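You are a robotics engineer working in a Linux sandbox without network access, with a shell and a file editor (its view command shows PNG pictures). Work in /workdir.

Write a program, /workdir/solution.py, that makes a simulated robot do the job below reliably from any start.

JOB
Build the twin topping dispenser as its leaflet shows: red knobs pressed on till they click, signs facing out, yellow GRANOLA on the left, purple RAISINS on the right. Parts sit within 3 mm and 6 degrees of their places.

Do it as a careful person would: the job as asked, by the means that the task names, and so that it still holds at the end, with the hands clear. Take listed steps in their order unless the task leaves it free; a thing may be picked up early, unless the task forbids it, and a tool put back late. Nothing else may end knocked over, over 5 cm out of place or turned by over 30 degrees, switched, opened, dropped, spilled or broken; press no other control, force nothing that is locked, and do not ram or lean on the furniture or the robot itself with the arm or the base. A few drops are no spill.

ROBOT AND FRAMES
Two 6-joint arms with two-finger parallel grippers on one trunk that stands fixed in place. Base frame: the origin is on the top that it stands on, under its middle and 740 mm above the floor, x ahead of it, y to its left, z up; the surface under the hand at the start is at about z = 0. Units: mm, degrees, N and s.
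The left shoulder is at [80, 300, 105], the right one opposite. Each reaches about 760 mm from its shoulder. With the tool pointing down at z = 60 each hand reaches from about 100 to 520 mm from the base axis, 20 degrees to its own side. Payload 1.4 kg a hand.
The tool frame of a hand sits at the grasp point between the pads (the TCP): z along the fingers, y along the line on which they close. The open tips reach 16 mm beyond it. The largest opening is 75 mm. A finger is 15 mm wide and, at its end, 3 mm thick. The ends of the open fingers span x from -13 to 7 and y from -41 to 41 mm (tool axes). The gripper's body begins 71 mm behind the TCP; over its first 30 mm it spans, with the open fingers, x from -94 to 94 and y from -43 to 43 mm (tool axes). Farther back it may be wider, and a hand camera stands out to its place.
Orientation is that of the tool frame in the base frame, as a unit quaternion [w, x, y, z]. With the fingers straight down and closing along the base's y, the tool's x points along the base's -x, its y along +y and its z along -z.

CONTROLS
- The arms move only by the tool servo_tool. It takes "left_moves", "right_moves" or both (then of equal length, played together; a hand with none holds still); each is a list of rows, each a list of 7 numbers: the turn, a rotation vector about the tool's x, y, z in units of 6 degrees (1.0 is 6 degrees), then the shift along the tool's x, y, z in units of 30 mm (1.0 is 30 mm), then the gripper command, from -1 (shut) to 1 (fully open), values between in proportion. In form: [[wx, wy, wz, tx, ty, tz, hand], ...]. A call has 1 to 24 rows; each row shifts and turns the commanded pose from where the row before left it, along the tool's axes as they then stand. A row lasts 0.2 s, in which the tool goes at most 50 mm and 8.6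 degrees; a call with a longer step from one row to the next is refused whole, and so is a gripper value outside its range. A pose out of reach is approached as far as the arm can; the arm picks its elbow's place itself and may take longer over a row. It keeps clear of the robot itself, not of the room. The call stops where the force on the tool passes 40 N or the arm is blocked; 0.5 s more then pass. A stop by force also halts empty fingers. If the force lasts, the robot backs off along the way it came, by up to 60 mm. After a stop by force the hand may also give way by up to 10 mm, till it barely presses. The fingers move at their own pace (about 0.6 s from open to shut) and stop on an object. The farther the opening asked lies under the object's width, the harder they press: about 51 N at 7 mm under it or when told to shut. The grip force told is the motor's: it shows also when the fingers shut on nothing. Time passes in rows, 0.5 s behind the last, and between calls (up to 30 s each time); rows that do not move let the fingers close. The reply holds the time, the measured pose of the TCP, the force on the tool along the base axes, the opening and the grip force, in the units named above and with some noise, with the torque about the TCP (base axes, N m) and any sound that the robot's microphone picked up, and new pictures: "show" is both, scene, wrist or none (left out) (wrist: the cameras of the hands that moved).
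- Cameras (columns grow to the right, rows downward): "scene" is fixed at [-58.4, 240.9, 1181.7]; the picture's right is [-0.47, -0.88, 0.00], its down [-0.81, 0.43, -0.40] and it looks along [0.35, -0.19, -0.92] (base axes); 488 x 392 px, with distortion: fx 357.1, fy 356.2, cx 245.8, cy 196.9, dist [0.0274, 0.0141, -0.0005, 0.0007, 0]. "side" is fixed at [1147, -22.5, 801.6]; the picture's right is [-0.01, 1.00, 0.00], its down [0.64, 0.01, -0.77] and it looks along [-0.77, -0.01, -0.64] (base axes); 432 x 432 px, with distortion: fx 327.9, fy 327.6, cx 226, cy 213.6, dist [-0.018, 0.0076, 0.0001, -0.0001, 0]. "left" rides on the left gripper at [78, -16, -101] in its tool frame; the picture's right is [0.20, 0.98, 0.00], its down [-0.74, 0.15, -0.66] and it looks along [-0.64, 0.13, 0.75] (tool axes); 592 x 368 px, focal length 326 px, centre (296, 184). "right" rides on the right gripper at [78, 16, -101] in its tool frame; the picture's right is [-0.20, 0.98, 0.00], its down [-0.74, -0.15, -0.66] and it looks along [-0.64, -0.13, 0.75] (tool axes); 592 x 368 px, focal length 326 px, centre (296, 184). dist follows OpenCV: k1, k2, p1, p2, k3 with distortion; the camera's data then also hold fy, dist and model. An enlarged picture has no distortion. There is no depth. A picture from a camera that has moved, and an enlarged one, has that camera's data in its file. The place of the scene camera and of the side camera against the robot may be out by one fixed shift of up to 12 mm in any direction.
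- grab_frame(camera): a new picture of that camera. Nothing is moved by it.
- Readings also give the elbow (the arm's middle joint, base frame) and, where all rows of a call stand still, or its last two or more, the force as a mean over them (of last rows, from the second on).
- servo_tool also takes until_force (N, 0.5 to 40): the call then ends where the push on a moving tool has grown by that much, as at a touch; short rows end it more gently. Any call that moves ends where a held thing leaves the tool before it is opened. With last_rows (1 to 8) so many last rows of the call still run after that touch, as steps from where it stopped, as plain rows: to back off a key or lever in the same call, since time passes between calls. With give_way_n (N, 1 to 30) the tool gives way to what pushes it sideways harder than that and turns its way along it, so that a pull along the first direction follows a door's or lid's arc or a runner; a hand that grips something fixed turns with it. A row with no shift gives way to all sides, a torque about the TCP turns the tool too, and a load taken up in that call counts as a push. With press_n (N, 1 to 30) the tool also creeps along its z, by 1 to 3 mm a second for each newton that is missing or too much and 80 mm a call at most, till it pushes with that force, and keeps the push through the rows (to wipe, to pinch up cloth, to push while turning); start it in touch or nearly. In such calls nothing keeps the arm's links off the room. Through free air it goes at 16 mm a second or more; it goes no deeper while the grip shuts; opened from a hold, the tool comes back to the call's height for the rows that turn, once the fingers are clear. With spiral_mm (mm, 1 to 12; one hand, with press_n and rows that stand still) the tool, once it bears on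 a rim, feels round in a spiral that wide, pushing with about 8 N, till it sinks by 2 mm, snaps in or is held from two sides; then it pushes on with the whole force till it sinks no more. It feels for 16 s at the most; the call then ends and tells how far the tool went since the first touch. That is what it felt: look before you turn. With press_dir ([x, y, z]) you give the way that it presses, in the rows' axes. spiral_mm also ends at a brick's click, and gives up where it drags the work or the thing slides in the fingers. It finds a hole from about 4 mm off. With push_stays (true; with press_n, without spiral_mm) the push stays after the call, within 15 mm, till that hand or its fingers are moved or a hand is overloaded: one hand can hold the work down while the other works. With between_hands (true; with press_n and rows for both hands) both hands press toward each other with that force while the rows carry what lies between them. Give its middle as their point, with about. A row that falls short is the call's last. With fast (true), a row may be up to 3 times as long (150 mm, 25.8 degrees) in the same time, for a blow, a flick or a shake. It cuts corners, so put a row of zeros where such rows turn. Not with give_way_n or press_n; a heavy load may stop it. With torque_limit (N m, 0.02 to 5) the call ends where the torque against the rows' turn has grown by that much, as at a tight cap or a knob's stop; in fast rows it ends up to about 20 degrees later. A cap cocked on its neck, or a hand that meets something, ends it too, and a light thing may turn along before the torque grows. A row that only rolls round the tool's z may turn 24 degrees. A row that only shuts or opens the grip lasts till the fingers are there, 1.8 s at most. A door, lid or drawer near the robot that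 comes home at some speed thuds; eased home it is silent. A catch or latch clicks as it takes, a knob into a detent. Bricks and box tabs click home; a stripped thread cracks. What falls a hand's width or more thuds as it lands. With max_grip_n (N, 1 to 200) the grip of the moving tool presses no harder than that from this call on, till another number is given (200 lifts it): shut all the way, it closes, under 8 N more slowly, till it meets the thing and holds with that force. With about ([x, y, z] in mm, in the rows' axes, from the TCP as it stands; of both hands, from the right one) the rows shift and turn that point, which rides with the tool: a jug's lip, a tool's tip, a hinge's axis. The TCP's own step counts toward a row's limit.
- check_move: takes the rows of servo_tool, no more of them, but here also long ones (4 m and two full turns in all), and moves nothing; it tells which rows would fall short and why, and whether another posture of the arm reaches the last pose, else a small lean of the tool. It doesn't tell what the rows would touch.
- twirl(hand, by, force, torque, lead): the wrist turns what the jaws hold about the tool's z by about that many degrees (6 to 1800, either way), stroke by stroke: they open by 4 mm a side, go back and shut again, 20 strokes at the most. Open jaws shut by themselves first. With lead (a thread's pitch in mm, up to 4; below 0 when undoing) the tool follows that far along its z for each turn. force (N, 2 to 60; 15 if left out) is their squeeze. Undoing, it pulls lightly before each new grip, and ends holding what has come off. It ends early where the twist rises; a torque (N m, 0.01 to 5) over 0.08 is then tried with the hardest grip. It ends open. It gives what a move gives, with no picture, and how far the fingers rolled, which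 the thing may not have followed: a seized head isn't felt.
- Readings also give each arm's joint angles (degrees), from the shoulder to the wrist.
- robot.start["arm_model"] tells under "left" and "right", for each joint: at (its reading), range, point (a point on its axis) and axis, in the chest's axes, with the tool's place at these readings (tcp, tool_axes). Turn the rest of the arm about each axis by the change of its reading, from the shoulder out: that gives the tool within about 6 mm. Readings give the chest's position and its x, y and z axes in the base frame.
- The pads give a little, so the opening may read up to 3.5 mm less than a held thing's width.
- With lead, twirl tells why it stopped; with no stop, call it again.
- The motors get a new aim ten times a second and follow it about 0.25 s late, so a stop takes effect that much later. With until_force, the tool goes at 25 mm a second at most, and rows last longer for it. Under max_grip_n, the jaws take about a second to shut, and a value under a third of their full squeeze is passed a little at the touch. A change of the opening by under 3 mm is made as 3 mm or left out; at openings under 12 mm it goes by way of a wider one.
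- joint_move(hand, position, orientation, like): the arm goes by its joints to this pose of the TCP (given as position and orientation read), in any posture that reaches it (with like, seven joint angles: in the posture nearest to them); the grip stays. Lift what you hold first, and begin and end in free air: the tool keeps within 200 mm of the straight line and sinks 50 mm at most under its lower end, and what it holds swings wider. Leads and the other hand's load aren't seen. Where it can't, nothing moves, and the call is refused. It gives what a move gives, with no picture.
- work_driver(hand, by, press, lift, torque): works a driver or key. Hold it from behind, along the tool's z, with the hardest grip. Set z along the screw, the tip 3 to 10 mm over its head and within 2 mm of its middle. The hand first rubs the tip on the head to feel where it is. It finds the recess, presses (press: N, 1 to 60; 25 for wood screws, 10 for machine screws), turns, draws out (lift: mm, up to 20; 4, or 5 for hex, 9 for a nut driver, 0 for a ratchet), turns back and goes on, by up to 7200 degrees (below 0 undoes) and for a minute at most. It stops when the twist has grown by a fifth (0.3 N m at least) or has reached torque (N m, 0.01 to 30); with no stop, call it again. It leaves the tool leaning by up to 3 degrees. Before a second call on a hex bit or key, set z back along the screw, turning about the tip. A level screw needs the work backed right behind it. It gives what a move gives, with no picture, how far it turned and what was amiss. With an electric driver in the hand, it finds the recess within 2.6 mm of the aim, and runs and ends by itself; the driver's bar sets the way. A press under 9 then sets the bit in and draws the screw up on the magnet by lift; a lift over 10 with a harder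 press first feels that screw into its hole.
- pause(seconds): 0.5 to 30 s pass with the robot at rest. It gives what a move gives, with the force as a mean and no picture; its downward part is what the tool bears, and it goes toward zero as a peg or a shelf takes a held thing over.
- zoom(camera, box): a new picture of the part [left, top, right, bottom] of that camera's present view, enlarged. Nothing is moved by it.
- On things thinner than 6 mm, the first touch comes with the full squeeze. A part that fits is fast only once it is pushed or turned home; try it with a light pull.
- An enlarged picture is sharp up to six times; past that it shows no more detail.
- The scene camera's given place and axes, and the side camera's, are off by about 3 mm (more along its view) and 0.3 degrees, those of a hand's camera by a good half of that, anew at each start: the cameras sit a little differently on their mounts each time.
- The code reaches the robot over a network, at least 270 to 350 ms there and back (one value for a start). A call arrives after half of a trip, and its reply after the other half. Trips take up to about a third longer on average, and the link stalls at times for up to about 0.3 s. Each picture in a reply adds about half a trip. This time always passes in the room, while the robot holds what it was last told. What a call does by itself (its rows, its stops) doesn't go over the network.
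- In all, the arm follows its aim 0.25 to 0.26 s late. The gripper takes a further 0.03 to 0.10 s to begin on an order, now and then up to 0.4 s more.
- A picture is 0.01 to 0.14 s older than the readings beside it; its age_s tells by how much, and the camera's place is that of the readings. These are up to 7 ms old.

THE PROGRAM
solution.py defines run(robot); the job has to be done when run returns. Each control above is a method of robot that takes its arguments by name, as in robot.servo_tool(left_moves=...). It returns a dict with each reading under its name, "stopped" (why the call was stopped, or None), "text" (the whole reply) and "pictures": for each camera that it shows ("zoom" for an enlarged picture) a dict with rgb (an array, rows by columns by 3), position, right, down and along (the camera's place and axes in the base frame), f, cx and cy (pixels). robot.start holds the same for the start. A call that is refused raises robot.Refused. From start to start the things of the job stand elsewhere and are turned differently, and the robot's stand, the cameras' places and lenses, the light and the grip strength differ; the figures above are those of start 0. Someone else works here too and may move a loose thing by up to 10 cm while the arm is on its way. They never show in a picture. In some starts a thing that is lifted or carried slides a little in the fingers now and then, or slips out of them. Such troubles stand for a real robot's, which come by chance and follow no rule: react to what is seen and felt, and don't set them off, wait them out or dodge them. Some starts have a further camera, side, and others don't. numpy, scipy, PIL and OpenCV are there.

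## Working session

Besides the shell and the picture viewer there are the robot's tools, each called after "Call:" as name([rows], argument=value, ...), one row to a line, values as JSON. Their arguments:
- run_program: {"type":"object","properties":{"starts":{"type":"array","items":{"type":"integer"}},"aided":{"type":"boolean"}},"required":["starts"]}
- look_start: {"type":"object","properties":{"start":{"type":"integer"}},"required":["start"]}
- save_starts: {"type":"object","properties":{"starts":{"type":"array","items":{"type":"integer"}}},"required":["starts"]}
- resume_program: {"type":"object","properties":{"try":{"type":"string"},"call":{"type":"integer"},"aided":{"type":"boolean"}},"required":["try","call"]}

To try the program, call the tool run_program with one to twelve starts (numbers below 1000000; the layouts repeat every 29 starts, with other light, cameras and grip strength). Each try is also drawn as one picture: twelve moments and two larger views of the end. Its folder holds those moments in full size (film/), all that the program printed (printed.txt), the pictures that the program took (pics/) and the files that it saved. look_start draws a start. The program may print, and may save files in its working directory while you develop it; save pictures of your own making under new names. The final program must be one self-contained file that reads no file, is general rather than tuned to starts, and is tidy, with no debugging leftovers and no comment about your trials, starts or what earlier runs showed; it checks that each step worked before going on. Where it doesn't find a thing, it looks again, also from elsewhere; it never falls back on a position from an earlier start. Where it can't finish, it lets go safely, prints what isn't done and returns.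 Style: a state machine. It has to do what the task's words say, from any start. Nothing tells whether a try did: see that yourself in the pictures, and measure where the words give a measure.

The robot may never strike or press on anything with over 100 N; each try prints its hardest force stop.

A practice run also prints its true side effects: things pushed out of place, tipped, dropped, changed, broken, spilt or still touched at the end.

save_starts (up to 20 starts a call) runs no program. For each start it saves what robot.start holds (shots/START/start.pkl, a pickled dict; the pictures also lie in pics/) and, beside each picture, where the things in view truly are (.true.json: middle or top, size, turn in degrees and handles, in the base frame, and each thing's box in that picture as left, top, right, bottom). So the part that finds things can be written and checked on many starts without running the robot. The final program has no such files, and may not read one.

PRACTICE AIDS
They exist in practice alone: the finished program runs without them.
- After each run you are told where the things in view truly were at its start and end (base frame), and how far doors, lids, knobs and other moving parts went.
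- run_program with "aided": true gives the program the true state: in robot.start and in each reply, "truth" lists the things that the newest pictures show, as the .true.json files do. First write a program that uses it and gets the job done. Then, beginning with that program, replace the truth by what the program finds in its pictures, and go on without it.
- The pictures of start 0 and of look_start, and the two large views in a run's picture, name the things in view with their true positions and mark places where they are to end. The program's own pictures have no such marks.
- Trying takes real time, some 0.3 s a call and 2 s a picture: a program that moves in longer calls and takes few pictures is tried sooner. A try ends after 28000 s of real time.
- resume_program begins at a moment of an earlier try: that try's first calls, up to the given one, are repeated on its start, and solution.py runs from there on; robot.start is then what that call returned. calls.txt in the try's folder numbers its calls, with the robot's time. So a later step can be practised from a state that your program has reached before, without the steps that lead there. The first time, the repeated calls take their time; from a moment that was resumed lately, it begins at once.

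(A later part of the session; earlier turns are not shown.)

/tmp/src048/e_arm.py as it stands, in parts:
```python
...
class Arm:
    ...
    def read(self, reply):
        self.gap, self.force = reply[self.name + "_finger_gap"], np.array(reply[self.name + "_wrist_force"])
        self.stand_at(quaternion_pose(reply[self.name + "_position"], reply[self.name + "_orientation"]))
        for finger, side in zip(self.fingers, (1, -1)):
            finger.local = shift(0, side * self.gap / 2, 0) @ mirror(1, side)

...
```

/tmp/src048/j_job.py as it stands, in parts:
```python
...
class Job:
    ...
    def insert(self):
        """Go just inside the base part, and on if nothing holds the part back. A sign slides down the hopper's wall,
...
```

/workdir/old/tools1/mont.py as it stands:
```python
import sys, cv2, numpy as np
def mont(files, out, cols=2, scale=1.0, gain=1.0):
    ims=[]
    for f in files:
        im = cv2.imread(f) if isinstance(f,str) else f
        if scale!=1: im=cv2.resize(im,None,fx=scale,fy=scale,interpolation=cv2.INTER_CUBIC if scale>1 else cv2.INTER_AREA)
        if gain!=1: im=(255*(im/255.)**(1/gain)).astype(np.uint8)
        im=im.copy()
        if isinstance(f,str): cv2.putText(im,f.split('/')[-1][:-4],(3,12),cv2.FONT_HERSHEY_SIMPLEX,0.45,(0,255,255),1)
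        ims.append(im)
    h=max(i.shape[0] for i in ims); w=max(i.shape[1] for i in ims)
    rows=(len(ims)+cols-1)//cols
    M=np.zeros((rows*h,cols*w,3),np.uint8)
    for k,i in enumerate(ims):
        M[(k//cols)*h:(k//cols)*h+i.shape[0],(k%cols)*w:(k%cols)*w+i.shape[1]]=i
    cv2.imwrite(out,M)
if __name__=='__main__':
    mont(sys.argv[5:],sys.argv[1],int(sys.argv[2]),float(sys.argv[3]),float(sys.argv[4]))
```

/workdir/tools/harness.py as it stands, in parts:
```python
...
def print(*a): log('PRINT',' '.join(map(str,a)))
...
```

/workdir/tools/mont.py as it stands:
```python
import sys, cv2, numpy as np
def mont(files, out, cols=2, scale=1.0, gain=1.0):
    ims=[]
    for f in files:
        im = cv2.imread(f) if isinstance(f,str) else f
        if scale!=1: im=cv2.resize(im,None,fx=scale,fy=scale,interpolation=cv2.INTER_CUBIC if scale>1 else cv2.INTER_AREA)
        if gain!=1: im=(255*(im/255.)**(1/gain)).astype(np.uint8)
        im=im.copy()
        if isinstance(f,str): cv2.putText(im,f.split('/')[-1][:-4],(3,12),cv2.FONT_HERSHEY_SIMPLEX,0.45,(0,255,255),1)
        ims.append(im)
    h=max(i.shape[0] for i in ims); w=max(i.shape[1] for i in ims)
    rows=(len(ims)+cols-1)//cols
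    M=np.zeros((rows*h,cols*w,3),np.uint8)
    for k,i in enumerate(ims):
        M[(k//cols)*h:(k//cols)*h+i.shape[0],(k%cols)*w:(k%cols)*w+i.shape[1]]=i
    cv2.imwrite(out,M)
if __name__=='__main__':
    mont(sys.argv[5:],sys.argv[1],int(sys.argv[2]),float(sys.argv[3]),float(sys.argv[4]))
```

View /workdir/v/a.png

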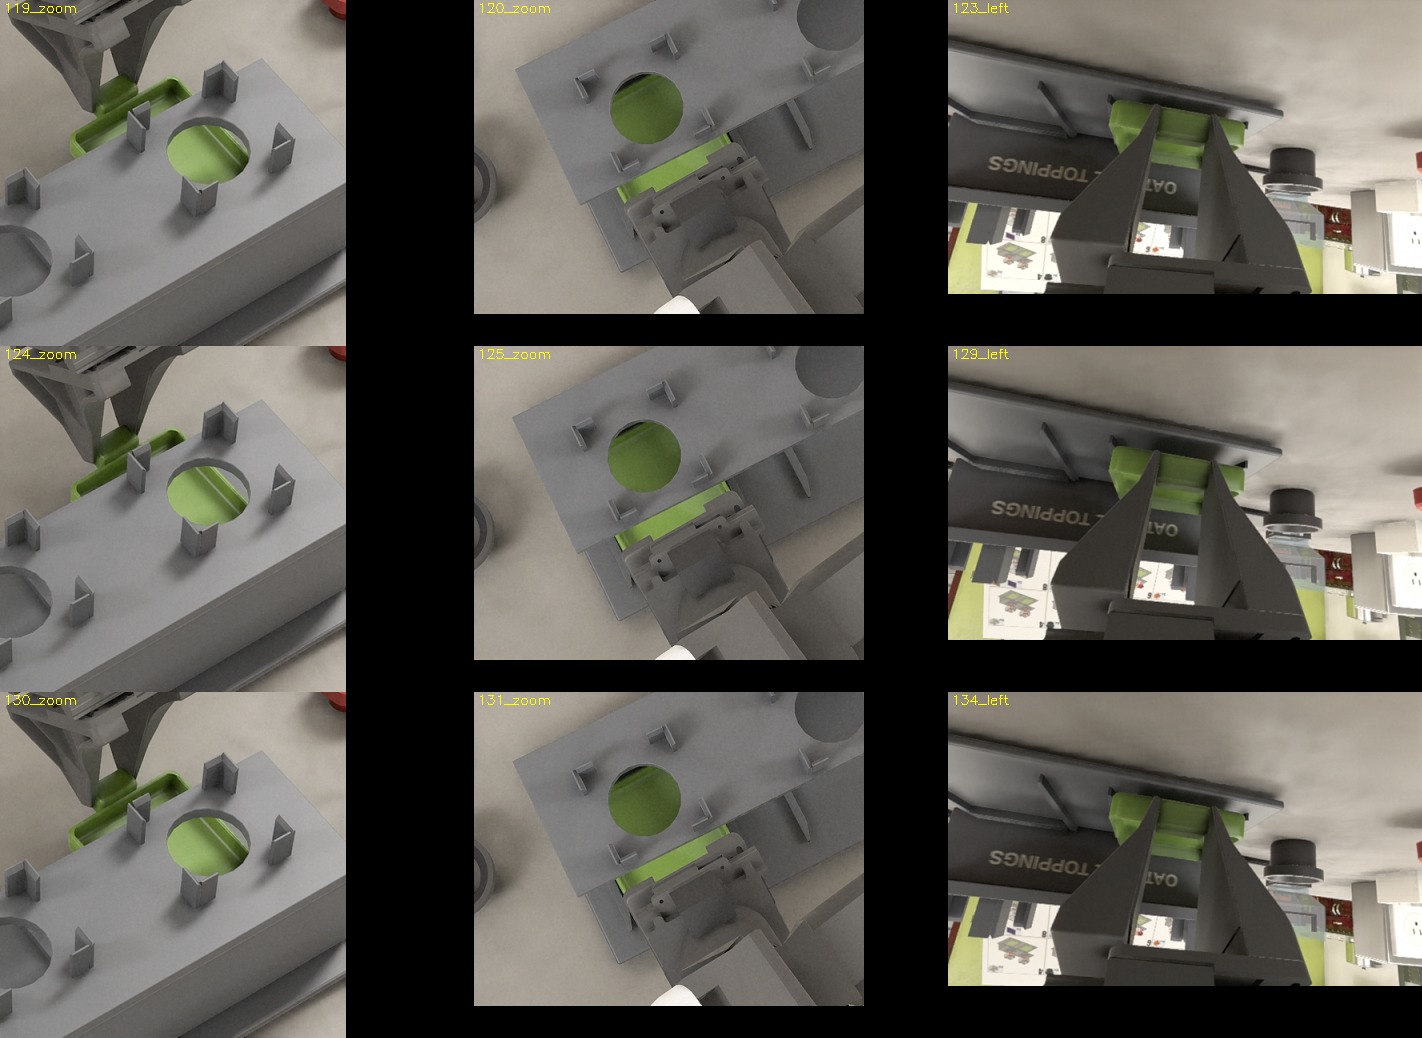

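```bash
cd /workdir; cat > tools/pn.py <<'E'
import glob,os
def pics(run):
    """(call, time, file) for each picture of a try"""
    files=sorted([f for f in glob.glob(f'/workdir/runs/{run}/pics/*.png') if not os.path.basename(f).startswith('000')],key=lambda f:int(os.path.basename(f).split('_')[0]))
    calls=[l.split() for l in open(f'/workdir/runs/{run}/calls.txt')]
    calls=[(int(p[0]),float(p[1])) for p in calls if p[3] in('grab_frame','zoom')]
    return [(c,t,f) for (c,t),f in zip(calls,files)]
E
python - <<'E'
import sys; sys.path.insert(0,'/workdir/tools')
from pn import pics; from mont import mont
p=pics('048_start147')
fs=[f for c,t,f in p if c in(763,769,773,777,782,783)]
print(fs); mont(fs,'/workdir/v/a.png',3,0.9,1.3)
print(open(fs[3].replace('png','json')).read())
p=pics('048_start146')
print([(c,int(t),f.split('/')[-1][:-4]) for c,t,f in p if 1380<t<2200 and 'zoom' not in f])
E
```

```text
['/workdir/runs/048_start147/pics/816_right.png', '/workdir/runs/048_start147/pics/822_right.png', '/workdir/runs/048_start147/pics/826_right.png', '/workdir/runs/048_start147/pics/830_right.png', '/workdir/runs/048_start147/pics/835_right.png', '/workdir/runs/048_start147/pics/836_zoom.png']
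{"position": [241.4, -508.5, 140.3], "right": [0.839, 0.5392, 0.0731], "down": [0.235, -0.4801, 0.8451], "along": [0.4908, -0.6919, -0.5295], "f": 326.5, "cx": 296.0, "cy": 184.0, "age_s": 0.025}
[(788, 1382, '844_right'), (793, 1389, '849_right'), (797, 1400, '853_right'), (800, 1405, '856_right'), (804, 1410, '860_right'), (811, 1420, '867_right'), (818, 1435, '874_right'), (821, 1440, '877_right'), (828, 1449, '885_right'), (832, 1461, '889_right'), (835, 1466, '892_right'), (840, 1473, '897_right'), (845, 1482, '902_right'), (850, 1490, '907_right'), (857, 1499, '914_right'), (861, 1511, '918_right'), (864, 1516, '921_right'), (870, 1525, '928_right'), (878, 1537, '936_right'), (884, 1556, '942_right'), (886, 1560, '944_right'), (892, 1569, '950_right'), (895, 1578, '953_right'), (897, 1585, '955_right'), (902, 1592, '960_right'), (907, 1611, '966_right'), (911, 1616, '970_right'), (917, 1625, '976_right'), (922, 1642, '981_right'), (925, 1647, '984_right'), (931, 1654, '990_right'), (936, 1658, '995_right'), (940, 1662, '999_right'), (946, 1669, '1005_right'), (952, 1677, '1011_right'), (958, 1692, '1017_right'), (973, 1728, '1033_right'), (975, 1733, '1035_right'), (977, 1736, '1037_right'), (989, 1787, '1050_right'), (991, 1791, '1052_right'), (993, 1794, '1054_right'), (1005, 1830, '1066_right'), (1008, 1836, '1069_right'), (1010, 1839, '1071_right'), (1022, 1874, '1083_right'), (1024, 1878, '1085_right'), (1026, 1880, '1088_right'), (1038, 1915, '1100_right'), (1040, 1918, '1102_right'), (1042, 1921, '1104_right'), (1054, 1957, '1116_right'), (1056, 1962, '1118_right'), (1058, 1965, '1120_right'), (1070, 2000, '1133_right'), (1073, 2005, '1136_right'), (1075, 2008, '1138_right'), (1079, 2024, '1142_right'), (1083, 2035, '1146_right'), (1089, 2043, '1152_right'),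 (1093, 2060, '1156_right'), (1096, 2065, '1159_right'), (1101, 2072, '1164_right'), (1109, 2095, '1173_left'), (1114, 2102, '1178_left'), (1119, 2110, '1183_left'), (1123, 2115, '1187_left'), (1126, 2121, '1190_left'), (1131, 2126, '1195_left'), (1137, 2133, '1201_left'), (1141, 2136, '1205_left'), (1147, 2142, '1211_left'), (1153, 2149, '1217_left'), (1159, 2157, '1223_left'), (1167, 2178, '1231_right'), (1171, 2182, '1235_right'), (1178, 2192, '1242_right')]
```

View /workdir/v/a.png

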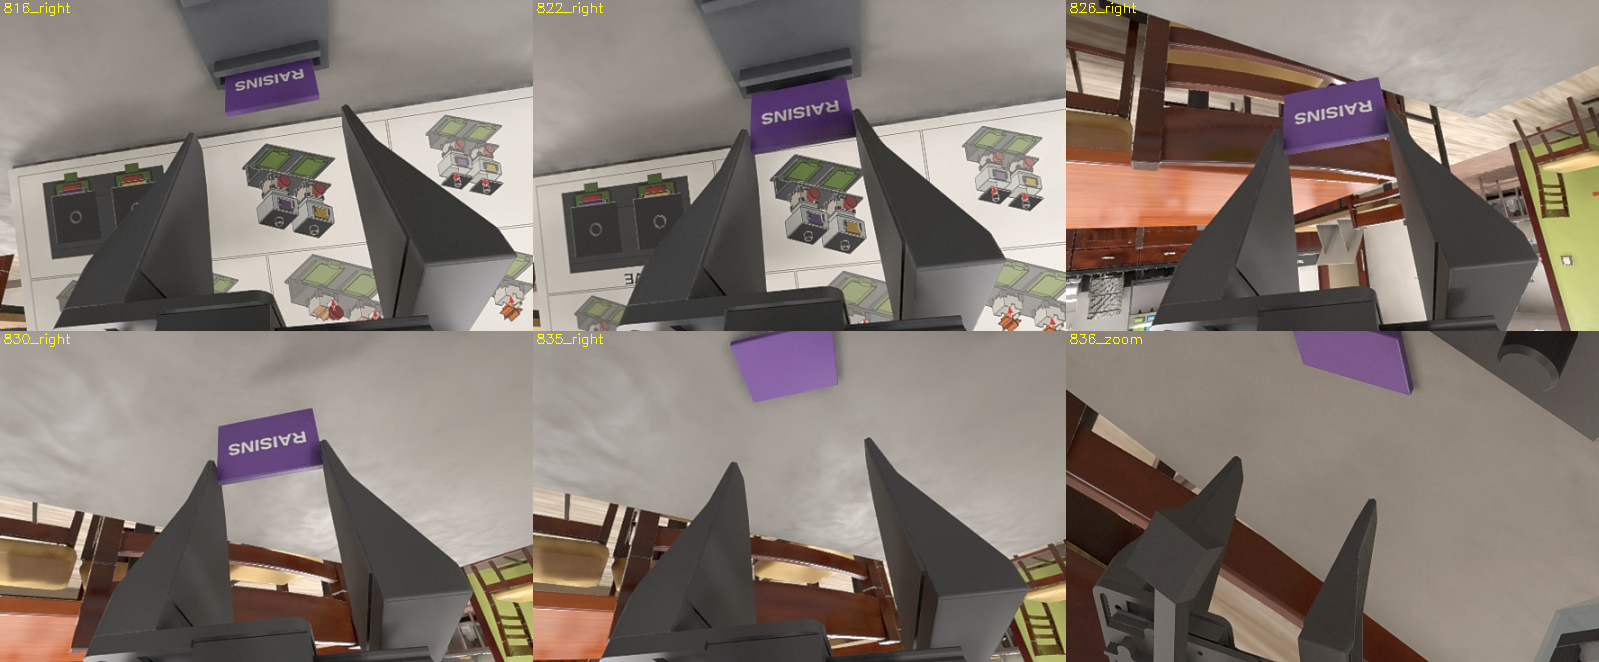

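```bash
cd /workdir; P=runs/048_start146/pics; python tools/mont.py v/a.png 5 0.55 1.3 $(for n in 849 856 860 867 877 885 892 897 907 914 921 928 936 944 950 955 960 966 970 976 984 990 1011 1017 1033; do echo $P/${n}_right.png; done); python tools/mont.py v/b.png 4 0.65 1.3 $(for n in 1138 1142 1146 1152 1156 1159 1164; do echo $P/${n}_right.png; done) $(for n in 1173 1178 1183 1187 1223; do echo $P/${n}_left.png; done)
```

```text
(no output)
```

View /workdir/v/a.png

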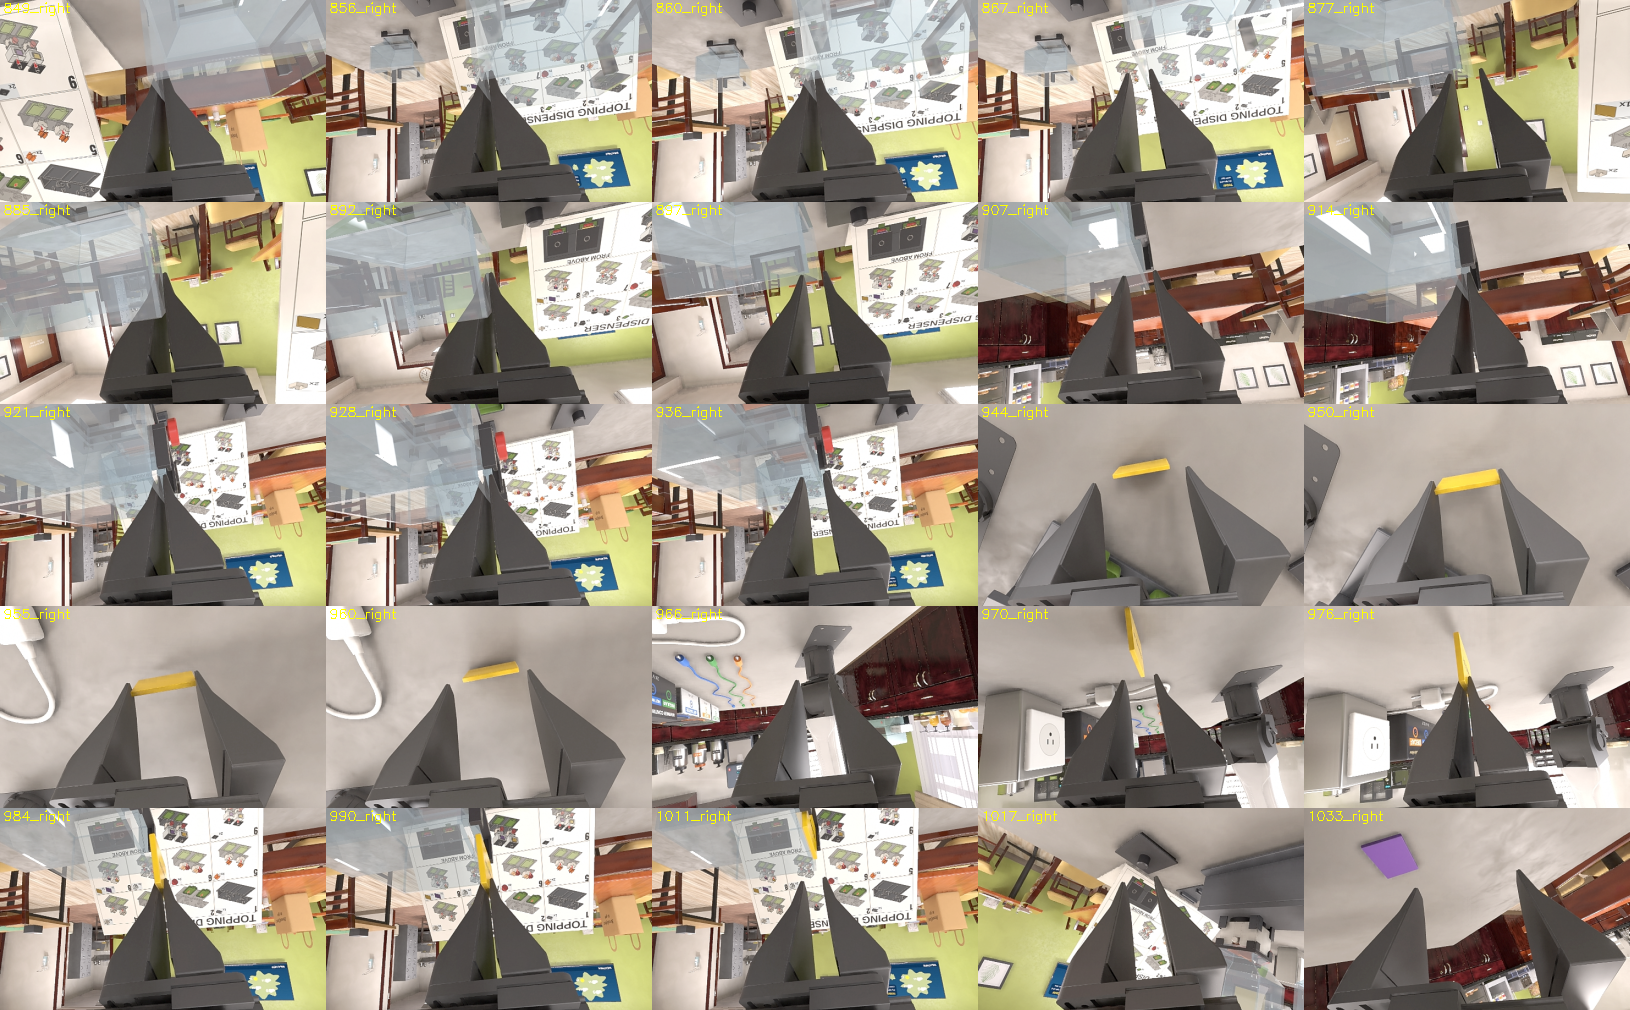

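View /workdir/v/b.png

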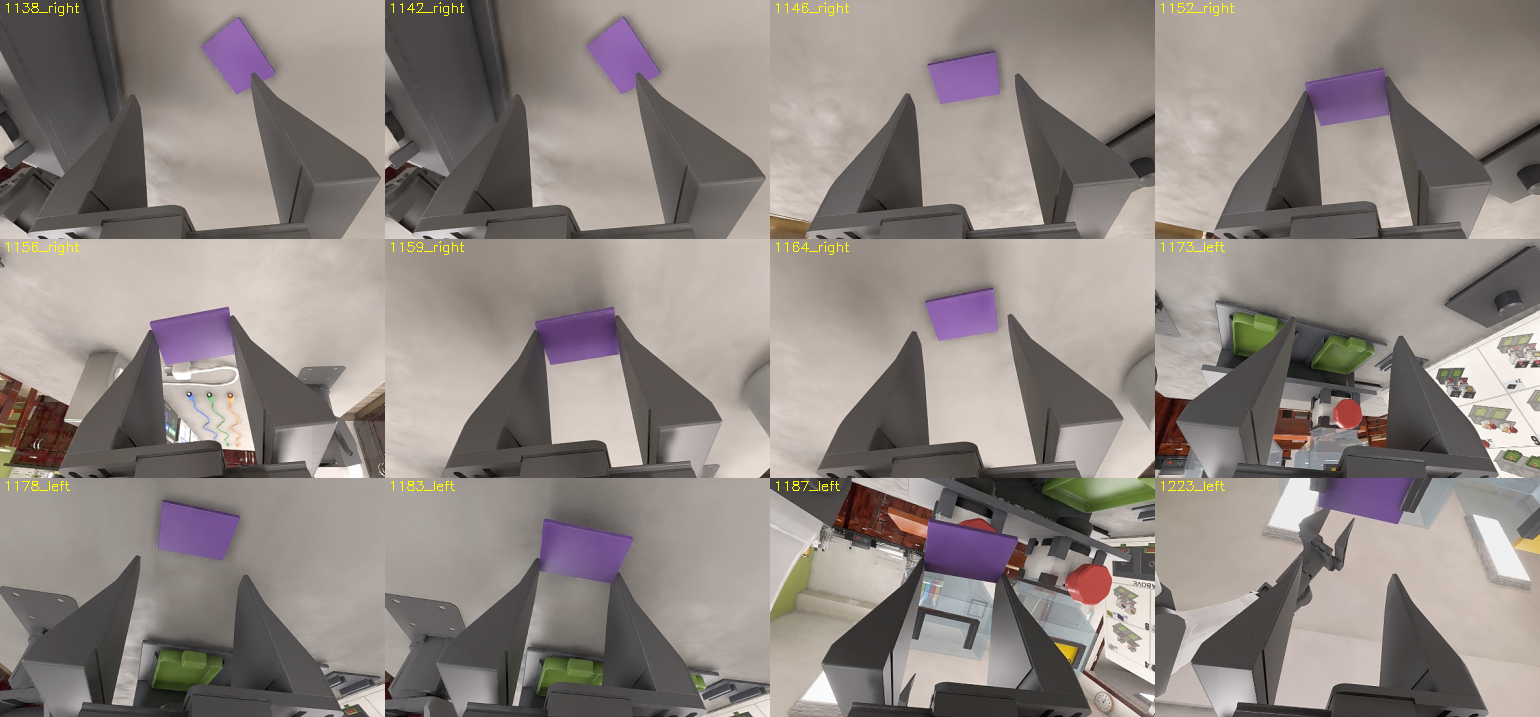

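```bash
cd /workdir; sed -n 1,135p src/e_arm.py; cat tools/fake.py | head -120
```

```text
# ---------------------------------------------------------------- the arms

LOW = np.array([-148.0, -88.0, 22.0, -89.0, -84.0, -119.0])
HIGH = np.array([148.0, 118.0, 175.0, 89.0, 84.0, 119.0])
LINKS = np.array([[0, 0, 0], [20, 0, 0], [0, 0, 264], [245, 0, 60], [74, 0, 0], [0, 0, 0]], float)
JOINT_AXES = (2, 1, 1, 1, 2, 0)
TOOL = shift(166.3, 0, -44) @ turn(Y, 90)
WIDEST, NARROWEST = 75.0, 14.0
BASE_DOUBT = (0.5, 0.6, 0.1, 10, 6, 2.5)
JOINT_DOUBT = (0.8, 0.6, 0.6, 2.8, 2.3, 3.5)
MOUNT_DOUBT = (0.2, 0.2, 0.2, 1.2, 1.2, 1.2)
FRICTION = np.array([0.13, 0.24, 0.3, 0.3, 0.18, 0.16])
STIFFNESS = 1000 * np.array([80, 80, 80, 10, 10, 10])
WOBBLE = np.array([0.25, 0.25, 0.25, 1.0, 1.0, 1.0])


def link_steps(q):
    """Each link's pose in the link before it, for joint angles of any leading shape."""
    a = np.radians(np.asarray(q, float) - (0, 0, 90, 0, 0, 0))
    step = np.zeros(a.shape + (4, 4))
    step[..., :3, 3], step[..., 3, 3] = LINKS, 1
    for k, axis in enumerate(JOINT_AXES):
        i, j = (axis + 1) % 3, (axis + 2) % 3
        step[..., k, axis, axis] = 1
        step[..., k, i, i] = step[..., k, j, j] = np.cos(a[..., k])
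        step[..., k, j, i], step[..., k, i, j] = np.sin(a[..., k]), -np.sin(a[..., k])
    return step


def frames(base, q, tool=TOOL):
    """Poses of the six links and the tool."""
    chain = list(itertools.accumulate(np.moveaxis(link_steps(q), -3, 0), np.matmul, initial=base))[1:]
    return np.stack(chain + [chain[-1] @ tool], -3)


def inverse(T):
    """Joint angles for tool poses seen from the shoulder; NaN where the arm is too short."""
    x, y, z = T[..., :3, 0], T[..., :3, 1], T[..., :3, 2]
    wrist = T[..., :3, 3] - TOOL[0, 3] * z + TOOL[2, 3] * x
    heading = np.arctan2(wrist[..., 1], wrist[..., 0])
    c, s = np.cos(heading), np.sin(heading)
    swing = np.arcsin(np.clip(c * z[..., 1] - s * z[..., 0], -1, 1))
    pitch = np.arctan2(-z[..., 2], c * z[..., 0] + s * z[..., 1])
    pitch = np.where(pitch < -np.pi / 2, pitch + 2 * np.pi, pitch)
    up = np.stack([np.sin(pitch) * c, np.sin(pitch) * s, np.cos(pitch)], -1)
    roll = np.arctan2((y * up).sum(-1), -(x * up).sum(-1))
    u = np.hypot(wrist[..., 0], wrist[..., 1]) - LINKS[1, 0] - LINKS[4, 0] * np.cos(pitch)
    v = wrist[..., 2] + LINKS[4, 0] * np.sin(pitch)
    upper, fore, span = LINKS[2, 2], norm(LINKS[3]), np.hypot(u, v)
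    cosine = (upper ** 2 + span ** 2 - fore ** 2) / (2 * upper * span)
    lean = np.arctan2(u, v) - np.arccos(np.where(np.abs(cosine) <= 1, cosine, np.nan))
    slope = np.arctan2(upper * np.cos(lean) - v, u - upper * np.sin(lean)) + np.arctan2(LINKS[3, 2], LINKS[3, 0])
    return np.degrees(np.stack([heading, lean, slope - lean + np.pi / 2, pitch - slope, swing, roll], -1))


def leeway(q):
    """Degrees to the nearest joint limit or to a wrist over the first axis; negative if out of reach."""
    lean, slope, pitch = np.moveaxis(np.radians(np.cumsum(q[..., 1:4], -1) - (0, 90, 90)), -1, 0)
    out = LINKS[1, 0] + LINKS[2, 2] * np.sin(lean) + LINKS[3, 0] * np.cos(slope) + LINKS[3, 2] * np.sin(slope) \
        + LINKS[4, 0] * np.cos(pitch)
    return np.nan_to_num(np.minimum(np.minimum(q - LOW, HIGH - q).min(-1), (out - 68) / 5), nan=-99.0)


def row_of_balls(first, last, radius, count):
    return np.c_[np.linspace(first, last, count), np.full(count, radius)]


def finger_balls():
    """Balls (x, y, z, r) that fill the finger on the side of +y when the gripper is shut."""
    rows = ((14, -8, 2, 3), (9, -14, 2.5, 3), (3, -22, 3.3, 3), (-4, -30, 4.2, 3), (-12, -37, 5.3, 3),
            (-22, -45, 6.6, 3), (-34, -57, 8.3, 4), (-48, -76, 10, 4), (-63, -97, 12, 5))
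    return np.vstack([row_of_balls((x + r, r, z), (7 - r, r, z), r, count) for z, x, r, count in rows])


def both_fingers(gap):
    """Balls of both fingers in the tool's frame, for openings of any leading shape."""
    finger = FINGER_BALLS + np.multiply.outer(np.asarray(gap) / 2, (0, 1, 0, 0))[..., None, :]
    return np.concatenate([finger, finger * (1, -1, 1, 1)], -2)


def body_balls(camera):
    rails = [row_of_balls((-85, y, -75), (-4, y, -75), 17, 4) for y in (-29, 0, 29)]
    head = camera + (5, 0, -7)
    return np.vstack(rails + [row_of_balls((-44, 0, -105), (-44, 0, -165), 35, 3), [(-82, 0, -98, 20), (*head, 21)],
                              row_of_balls((-8, 5, -117), head - (22, 0, 0), 9, 5)])


FINGER_BALLS = finger_balls()
LINK_BALLS = {1: row_of_balls((0, 0, 0), (0, 0, 264), (50, 44, 40, 39, 40, 45, 50), 7),
              2: row_of_balls((35, 0, 55), (245, 0, 60), (48, 43, 39, 39, 43, 46), 6),
              3: np.vstack([row_of_balls((74, 0, 35), (74, 0, 72), 44, 2), [(30, 0, 45, 48)]])}
LINK_COUNT = sum(len(balls) for balls in LINK_BALLS.values())
MAST = np.vstack([[(0, 0, 10, 58)], row_of_balls((0, 0, 60), (-119, 4, 658), 36, 14), [(-119, 4, 700, 55)]])
PLATES = np.vstack([row_of_balls((60, y - 80, -18), (60, y + 80, -18), 48, 5) for y in (300, -300)])
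COLUMNS = np.vstack([row_of_balls((60, y, 40), (60, y, 90), 52, 2) for y in (300, -300)])
FURNITURE = np.vstack([MAST, PLATES, COLUMNS])


class Arm:
    """One arm: what it reads, what it was last told, and where its hand truly is."""

    def __init__(self, name, belief, start, finger, guarded):
        self.name, self.belief, self.guarded = name, belief, guarded
        self.shoulder = shift(60, 300 * SIDE[name], 105)
        self.base = parent = Node(self.shoulder)
        belief.doubt(self.base, BASE_DOUBT)
        self.links, self.joints = [], []
        for axis, spread in zip(JOINT_AXES, JOINT_DOUBT):
            self.links.append(Node(np.eye(4), parent))
            parent = Node(np.eye(4), self.links[-1], basis=np.eye(6)[:, [axis]])
            self.joints.append(parent)
            belief.doubt(parent, [spread])
        self.hand = Node(TOOL, parent)
        belief.doubt(self.hand, WOBBLE)
        reading = quaternion_pose(start[name + "_position"], start[name + "_orientation"])
        camera = camera_pose(start["pictures"][name])
        self.picture_bias = camera[:3, 3] - apply(reading, (78, -16 * SIDE[name], -101))
        self.mount = inv(reading) @ moved(camera, -self.picture_bias)
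        self.camera = Node(self.mount, self.hand)
        belief.doubt(self.camera, MOUNT_DOUBT)
        self.fingers = [Node(mirror(1, side), self.hand, finger) for side in (1, -1)]
        self.body = body_balls(self.mount[:3, 3])
        self.q, self.load, self.opening, self.trail = np.zeros(6), None, WIDEST, []
        self.jolted = self.adrift = False
        self.read(start)
        self.rest()

    def rest(self):
        """Take it that the robot's command for this arm is where the arm is."""
        self.aim, self.goal, self.trim, self.heading = self.reading, self.q, np.zeros(6), np.zeros(6)

    def catch_up(self):
        """The robot's own command may come away from the aim, most of all at a stop. In free air the reading tells how."""
        due, (spin, slide) = self.reading_at(self.goal + self.trim), (1, 1) if self.adrift else (0.2, 0.35)
# fake.py "layouts" [skip kinds...] : run the state machine on an ideal robot with perfect sight
exec(open('/workdir/tools/lib.py').read())
import traceback
from scipy.spatial.transform import Rotation as Rot
_K=make_kinds();make_kinds=lambda:_K
FRICTION=FRICTION*.01
for _k in _K.values(): _k.weight=0
SH=np.array(eval(os.environ.get('SH','0,0')+',0'),float)
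VERB=os.environ.get('V');HZ=[]
class Fake:
    class Refused(Exception): pass
    def __init__(s,n):
        s.start=start_of(n);s.t=0;s.T={h:quaternion_pose(s.start[h+'_position'],s.start[h+'_orientation']) for h in SIDE};s.gap={h:75. for h in SIDE}
    def reply(s,text=''):
        r=dict(text=text,stopped=None)
        for h in SIDE:
            x,y,z,w=Rot.from_matrix(s.T[h][:3,:3]).as_quat();r.update({h+'_position':s.T[h][:3,3].copy(),h+'_orientation':[w,x,y,z],h+'_finger_gap':s.gap[h],h+'_wrist_force':[0,0,0]})
        return r
    def check_move(s,**k):
        for rows in k.values(): assert len(rows)<=24 and np.isfinite(rows).all()
        return s.reply()
    def servo_tool(s,**k):
        for h in SIDE:
            rows=k.get(h+'_moves')
            if rows:
                assert len(rows)<=24 and np.isfinite(rows).all()
                for r in rows:
                    assert norm(r[:3])*6<=8.6 and norm(r[3:6])*30<=50 and abs(r[6])<=1
                    s.T[h]=s.T[h]@untwist(np.r_[np.multiply(r[:3],6),np.multiply(r[3:6],30)])
                    a=s.job.rig.arms[h]
                    if a.load: HZ.append((a.load.kind.name,apply(s.T[h]@a.load.local,a.load.shape.skin)[:,2].min()))
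                a=s.job.rig.arms[h];s.gap[h]=(rows[-1][6]+1)*37.5
                if s.gap[h]==0 and (a.load or s.job.state.__name__=='grasp'): s.gap[h]=max(s.job.move.width-1,2.)
                n=len(rows)
        s.t+=n*.2+.9
        return s.reply('heard: snap' if s.job.state.__name__=='press' else '')
class F:
    def evidence(s,t): return 99
Sight.look=lambda s,*a,**k:F()
Sight.lettering=lambda s,v,t:(-1,20)
Sight.reconsider=lambda s,v,t:setattr(t,'fell',False);Sight.convinces=lambda s,t:True;Rig.view=lambda *a:None
def survey(job):
    b=job.bench
    for arm in job.arms:
        goal=outward(arm,ASIDE if arm.load is None else HOME)
        if norm(arm.goal-goal)>1: job.travel(arm,goal)
    if not b.things:
        for k,T in truth_poses(TR[job.n]): job.sight.add(b.kinds[k],moved(T,SH))
        y=(b.all('cover')[0].pose[1,3]+b.all('cover')[1].pose[1,3])/2;job.sight.add(b.kinds['leaflet'],flat(558,y,-90))
        ys=[t.middle[1] for t in b.things];c=b.chart;g=np.moveaxis(np.indices(c.SIZE),0,-1)*c.CELL+c.LOW
        c.cells=np.uint8(np.where((g[...,0]<760)&(g[...,0]>-60)&(g[...,1]>min(ys)-110)&(g[...,1]<max(ys)+110),1,2));c.measure()
        while 'knob' in job.sight.missing():
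            t=Thing(b.kinds['knob'],np.eye(4));sp=min(b.free_spots(t),key=lambda p:norm(p-(200,min(ys)+150)));job.sight.add(t.kind,flat(*sp,0))
        for t in b.things: t.proven=True
        for arm in job.arms: job.travel(arm,outward(arm,HOME))
    for t in b.lost[:]: job.sight.add(t.kind,flat(*t.pose[:2,3],yaw_of(t.pose))@t.kind.rests[0]);t.proven=True
    if job.carrier: return job.carry if job.fumbles<3 else job.lay_aside
    return job.choose
Job.survey=survey
_print=print;out=[]
def print(*a):
    t=' '.join(map(str,a))
    if not re.match(r'\w+ \d: \[|lettering',t): out.append('<'+t+'>')
_note=Job.note
def note(s,e):
    if not isinstance(e,Setback): _print(traceback.format_exc()[-700:]);raise SystemExit
    _note(s,e)
Job.note=note
def simulate(n):
    r=Fake(n);job=r.job=Job(r);job.n=n;job.sight.views=[None];t0=time.process_time();out.clear()
    while job.state:
        name=job.state.__name__;m=job.move
        if VERB: _print(name,m and (m.thing.kind.name,m.arm.name,job.station,round(m.cost,1)))
        if name in('release','leave_knob','set_down','shove'): out.append(dict(release='',leave_knob='' if job.hold else 'U',set_down='R',shove='P')[name]+m.thing.kind.name[:3]+m.arm.name[0].upper()+'%.0f'%m.cost)
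        if name=='recover': pickle.dump(([(t.kind.name,t.pose,t.station) for t in job.bench.things]),open('/tmp/fake%d.pkl'%n,'wb'))
        job.step()
    z=np.array([v for k,v in HZ]);zz=' '.join('%s%d'%(k[:2],max(v for kk,v in HZ if kk==k)) for k in dict(HZ));HZ.clear()
    _print(n,'rows',len(z),[int((z>h).sum()) for h in (150,250,350,450)],zz)
    _print(n,'t%d cpu%d'%(r.t,time.process_time()-t0),' '.join(k for k,_ in itertools.groupby(out))[:900],flush=True)
if __name__=='__main__':
    STEPS=tuple(s for s in STEPS if s[0] not in sys.argv[2:])
    for n in eval(sys.argv[1]): simulate(n)
```

```bash
cd /workdir; python - <<'E'
import sys; sys.path.insert(0,'/workdir/tools')
from pn import pics; from mont import mont
import cv2, numpy as np
p=pics('048_start146')
out=[]
for c,t,f in p:
    if 1150<t<1420 and 'zoom' not in f:
        im=cv2.imread(f).astype(int)
        n=((im[...,0]-im[...,1]>35)&(im[...,2]-im[...,1]>15)).sum()
        if n>150: out.append(f); print(c,t,f[-14:],n)
mont(out[:12],'/workdir/v/a.png',4,0.65,1.3)
E
cat tools/mk.sh; ls tools; ls /tmp/*.py | head -50
```

```text
657 1155.1 s/709_left.png 593
736 1276.0 /790_right.png 2048
742 1284.7 /796_right.png 2218
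745 1290.3 /799_right.png 672
757 1312.3 /812_right.png 1804
762 1319.0 /817_right.png 3482
769 1329.0 /824_right.png 5627
772 1333.9 /827_right.png 5733
775 1339.1 /830_right.png 5605
780 1346.9 /835_right.png 7427
#!/bin/bash
# dev build: tools/mk.sh "conf dict" [experiment.py]
cd /workdir; echo "${1:-{\}}" > tools/conf.txt; cat src/[a-y]_*.py tools/dev.py tools/harness.py $2 > solution.py; python -m py_compile solution.py
all29.sh
armdata.pkl
bd.py
build.sh
c1.py
conf.txt
dev.py
dims.json
ends.py
fake.py
fall.py
fn.sh
harness.py
last.py
ld.py
lib.py
lk.py
mk.sh
mont.py
pano.py
pn.py
pv.py
sm.sh
sub.py
sum.sh
t1.py
t2.py
t3.py
t4.py
t5.py
t6.py
t7.py
t8.py
t9.py
tl.sh
truth.pkl
w1.py
w2.py
w3.py
w4.py
x1.py
x2.py
x3.py
x4.py
x5.py
x6.py
x7.py
/tmp/a.py
/tmp/au.py
/tmp/b.py
/tmp/b1.py
/tmp/b2.py
/tmp/b3.py
/tmp/c.py
/tmp/c2.py
/tmp/d.py
/tmp/d1.py
/tmp/d10.py
/tmp/d2.py
/tmp/d3.py
/tmp/d4.py
/tmp/d5.py
/tmp/d6.py
/tmp/d7.py
/tmp/d8.py
/tmp/d9.py
/tmp/e.py
/tmp/e1.py
/tmp/e2.py
/tmp/e3.py
/tmp/e4.py
/tmp/final047.py
/tmp/final048.py
/tmp/g.py
/tmp/h.py
/tmp/j.py
/tmp/k.py
/tmp/k1.py
/tmp/k2.py
/tmp/k3.py
/tmp/k4.py
/tmp/k5.py
/tmp/k6.py
/tmp/m.py
/tmp/p.py
/tmp/pan1.py
/tmp/q.py
/tmp/q2.py
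/tmp/q3.py
/tmp/q4.py
/tmp/r1.py
/tmp/r2.py
/tmp/r3.py
/tmp/r4.py
/tmp/s.py
/tmp/s1.py
/tmp/s2.py
```

View /workdir/v/a.png

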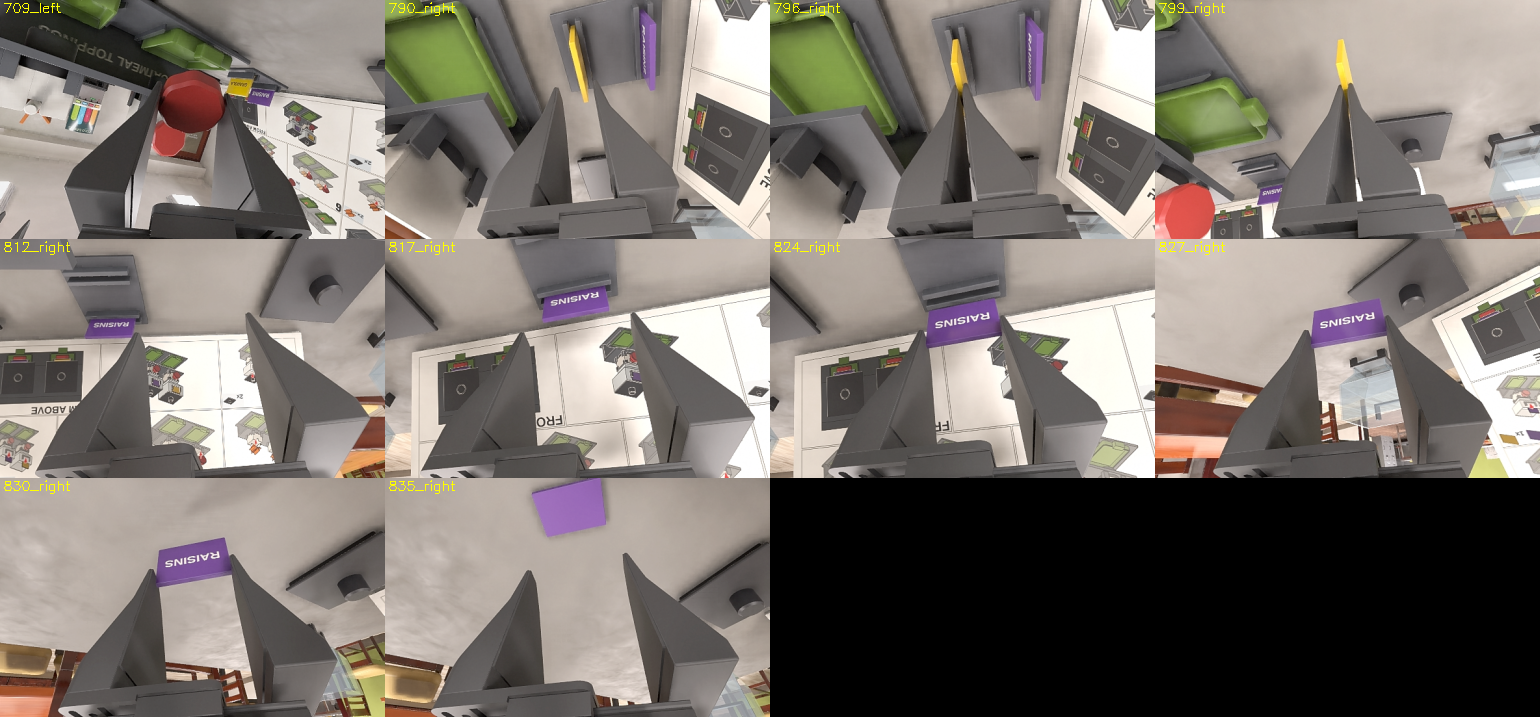

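```bash
cd /workdir; cat tools/lib.py; grep -n "class View" -A28 src/d_vision.py; grep -n "class Fit" -A30 src/d_vision.py; grep -n "def likeness" -A22 src/d_vision.py; grep -n "def share" -A22 src/d_vision.py; grep -l "" runs/04[0-6]*/log.txt | wc -l; grep -h "set_down" runs/045*/log.txt | head -5; cat tools/fall.py
```

```text
# offline lib: exec it.  Loads the src modules plus helpers.
import glob,pickle,time,json,sys,os
for _f in sorted(glob.glob('/workdir/src/[a-y]_*.py')): exec(compile(open(_f).read(),_f,'exec'))
exec(open('/workdir/tools/dev.py').read())
sys.path.insert(0,'/workdir/tools');from mont import mont
np.set_printoptions(precision=2,suppress=True,linewidth=170)
TR=pickle.load(open('/workdir/tools/truth.pkl','rb'))
def start_of(s): return pickle.load(open(f'/workdir/shots/{s}/start.pkl','rb'))
62:class View:
63-    """An undistorted picture, the node of its camera, and balls (x, y, z, r) that block its sight."""
64-
65-    def __init__(self, picture, camera, balls=np.zeros((0, 4))):
66-        self.f, self.centre = picture["f"], np.array([picture["cx"], picture["cy"]]) - 0.5
67-        self.rgb, self.camera, self.cache = np.ascontiguousarray(picture["rgb"]), camera, {}
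68-        self.size = np.array(self.rgb.shape[1::-1])
69-        self.sight = np.full(self.rgb.shape[:2], 9999, np.uint16)
70-        pixels, depth = self.project(balls[:, :3])
71-        for k in np.argsort(-depth):
72-            if depth[k] > 1.5 * balls[k, 3] and np.abs(pixels[k]).max() < 1e4:
73-                radius = int(1.1 * self.f * balls[k, 3] / depth[k]) + 2
74-                cv2.circle(self.sight, tuple(pixels[k].astype(int).tolist()), radius, int(depth[k]), -1)
75-        u, v = self.project(TABLE_CORE[self.shows(TABLE_CORE)])[0].astype(int).T
76-        self.grey = np.percentile(self.rgb[v, u] if len(u) > 50 else self.rgb[::5, ::5].reshape(-1, 3), 60, axis=0) + 1
77-
78-    def project(self, points):
79-        c = apply(inv(self.camera.pose), points)
80-        return self.centre + self.f * c[..., :2] / np.maximum(c[..., 2:], 1.0), c[..., 2]
81-
82-    def shows(self, points):
83-        """Which points lie in the picture and clear of the balls."""
84-        pixels, depth = self.project(points)
85-        inside = np.all((pixels > 3) & (pixels < self.size - 4), axis=-1) & (depth > 15)
86-        u, v = np.where(inside[..., None], pixels, 0).astype(int).T
87-        return inside & (depth < self.sight[v, u])
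88-
89-    def levels(self):
90-        """The picture in units in which equal contrasts are about equally large."""
239:class Fit:
240-    """Moves all doubtful nodes within their doubt till the things' edges meet those in the views."""
241-
242-    def __init__(self, belief, views, things, hiders):
243-        self.belief, self.views, self.things, self.hiders = belief, views, things, hiders
244-        chains = [n for end in things + [v.camera for v in views] for n in end.chain()]
245-        self.free = [n for n in dict.fromkeys(chains) if n in belief.slots]
246-        self.slots = np.concatenate([belief.slots[n] for n in self.free])
247-        ends = np.cumsum([n.basis.shape[1] for n in self.free])
248-        self.columns = {n: slice(end - n.basis.shape[1], end) for n, end in zip(self.free, ends)}
249-        self.origin = [n.local for n in self.free]
250-        self.covariance = belief.covariance[np.ix_(self.slots, self.slots)]
251-        self.prior = self.hessian = np.linalg.inv(self.covariance)
252-        self.error, self.rough = np.zeros(len(self.slots)), self.covariance
253-        self.support, self.seen, self.pairs, self.met = {}, {}, [], np.zeros(0)
254-
255-    def move_to(self, error):
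256-        self.error = error
257-        for node, origin in zip(self.free, self.origin):
258-            node.local = origin @ untwist(node.basis @ error[self.columns[node]])
259-
260-    def jacobian(self, view, node, points, rate):
261-        motion = np.zeros((6, len(self.slots)))
262-        for sign, end in ((1, node), (-1, view.camera)):
263-            T = np.eye(4)
264-            for link in end.chain():
265-                T = T @ link.local
266-                if link in self.columns:
267-                    spin, slide = np.radians(T[:3, :3] @ link.basis[:3]), T[:3, :3] @ link.basis[3:]
268-                    motion[:, self.columns[link]] += sign * np.vstack([spin, slide + cross(T[:3, 3], spin.T).T])
269-        return np.hstack([cross(points, rate), rate]) @ motion
122:    def likeness(self, colours, tint):
123-        """How much colours look like a tint, from 0 to 1, beside the grey of the table."""
124-        r, g, b = np.moveaxis(colours.astype(np.float32) / self.grey.astype(np.float32), -1, 0)
125-        u, v = (r - g) / (r + g + b + 0.25), (0.5 * (r + g) - b) / (r + g + b + 0.25)
126-        chroma, bright = np.hypot(u, v), (r + g + b) / 3
127-        if tint in HUES:
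128-            hue, width = HUES[tint]
129-            return ramp(chroma, 0.04, 0.11) * np.exp(-0.5 * (wrap(np.degrees(np.arctan2(v, u)) - hue) / width) ** 2)
130-        if tint == "grey":
131-            return ramp(chroma, 0.07, 0.035)
132-        if tint == "clear":
133-            return ramp(-u - v, 0, 0.04) * ramp(bright, 0.5, 0.75) * ramp(chroma, 0.16, 0.1)
134-        return ramp(chroma, 0.12, 0.06) * ramp(bright, *SHADES[tint])
135-
136-    def tint_of(self, node, others):
137-        """How much the node's place in the picture has the node's colour."""
138-        return self.share(apply(node.pose, node.shape.inner), node.shape.tint, others)
139-
140-    def share(self, points, tint, hiders):
141-        u, v = self.project(points[unhidden(self, points, hiders)])[0].round().astype(int).T
142-        return float(self.likeness(self.rgb[v, u], tint).sum() / max(len(u), 4))
143-
144-    def surroundings(self, node):
140:    def share(self, points, tint, hiders):
141-        u, v = self.project(points[unhidden(self, points, hiders)])[0].round().astype(int).T
142-        return float(self.likeness(self.rgb[v, u], tint).sum() / max(len(u), 4))
143-
144-    def surroundings(self, node):
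145-        """Points of the table that are seen just outside a thing's outline."""
146-        eye, points = self.camera.pose[:3, 3], apply(node.pose, node.shape.hull)
147-        shadow = eye + (points - eye) * (eye[2] / np.maximum(eye[2] - points[:, 2:], 10))
148-        return shadow[np.argmax(COMPASS @ shadow.T, axis=1)] + 9 * COMPASS
149-
150-
151-def unhidden(view, points, nodes):
152-    """Indices of the points that the view shows and that none of the nodes hides."""
153-    index, eye = np.flatnonzero(view.shows(points)), view.camera.pose[:3, 3]
154-    for node in nodes:
155-        if len(index):
156-            U = inv(node.pose)
157-            index = index[~node.shape.hides(apply(U, eye), apply(U, points[index]))]
158-    return index
159-
160-
161-def shadowed(eye, points, balls):
162-    """Which points have one of the balls between them and the eye."""
57
 309.7 c105 == set_down pan left st 1 relay cost 8.7 w 4 [ 0.0  0.0 20.0] [0.0 0.0 0.0] cpu 104
 488.1 c193 == set_down pan right st 0 relay cost 5.4 w 3 [ 0.0  0.0 20.0] [0.0 0.0 0.0] cpu 153
1332.8 c644 == set_down knob right st 1 relay cost 4.1 w 42 [ 0.0  0.0 20.0] [0.0 0.0 0.0] cpu 413
1578.2 c785 == set_down hopper right st 0 relay cost 6.1 w 4 [ 0.0  0.0 20.0] [0.0 0.0 0.0] cpu 473
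1750.0 c897 == set_down raisins right st 1 relay cost 10.1 w 51 [ 0.0  0.0 20.0] [0.0 0.0 0.0] cpu 506
# fall.py kinds trials : can a part that lies on one of its sides be brought in?
import sys
_a=sys.argv;sys.argv=_a[:1]
exec(open('/workdir/tools/fake.py').read().split("if __name__")[0])
def trial(n,name,r,rng):
    R=Fake(n);job=R.job=Job(R);job.n=n;job.sight.views=[None];out.clear();job.step();job.step();b=job.bench
    Sight.reconsider=lambda s,v,t:setattr(t,'fell',False);Sight.convinces=lambda s,t:True;Rig.view=lambda *a:None
    for step in STEPS:
        if name in step:
            k=step.index(name) if name in SIGNS else rng.integers(2)
            o=[t for t in b.all(step[1-k]) if t.station is None][0];o.ride_on(b.stand,b.seat(o.kind,1-k));o.station=1-k;o.unread=False
            break
        for k,nm in enumerate(step):
            t=[t for t in b.all(nm) if t.station is None][0];t.ride_on(b.stand,b.seat(t.kind,k));t.station=k
    t=[t for t in b.all(name) if t.station is None][0];home=t.middle
    for _ in range(999):
        p=home+rng.uniform(.1,1.1)*(b.stand.middle-home)+rng.normal(0,70,3);P=flat(*p[:2],rng.uniform(0,360))@t.kind.rests[r]
        balls=carry(P,skin_balls(t.shape))
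        if thing_gaps(balls,[o for o in b.things if o is not t]).min()>3 and ball_gaps(balls,FURNITURE).min()>5 and 60<p[0]<560: break
    t.lie_at(P);t.unread=False;n0=len(out);rel=0
    for _ in range(150):
        if t.station is not None or job.mishaps>1: break
        rel+=job.state.__name__=='set_down';job.step()
    return ('%d'%rel if t.station is not None else 'X(%d:%d,%d)'%(n,*p[:2]))
def main():
    for name in _a[1].split(','):
        name,*only=name.split(':')
        for r in (map(int,only) if only else range(len(_K[name].rests))):
            rng=np.random.default_rng(r);t0=time.process_time()
            _print(name,r,' '.join(trial(int(rng.integers(29)),name,r,rng) for _ in range(int(_a[2]))),'cpu %.0f'%(time.process_time()-t0),flush=True)
main()
```

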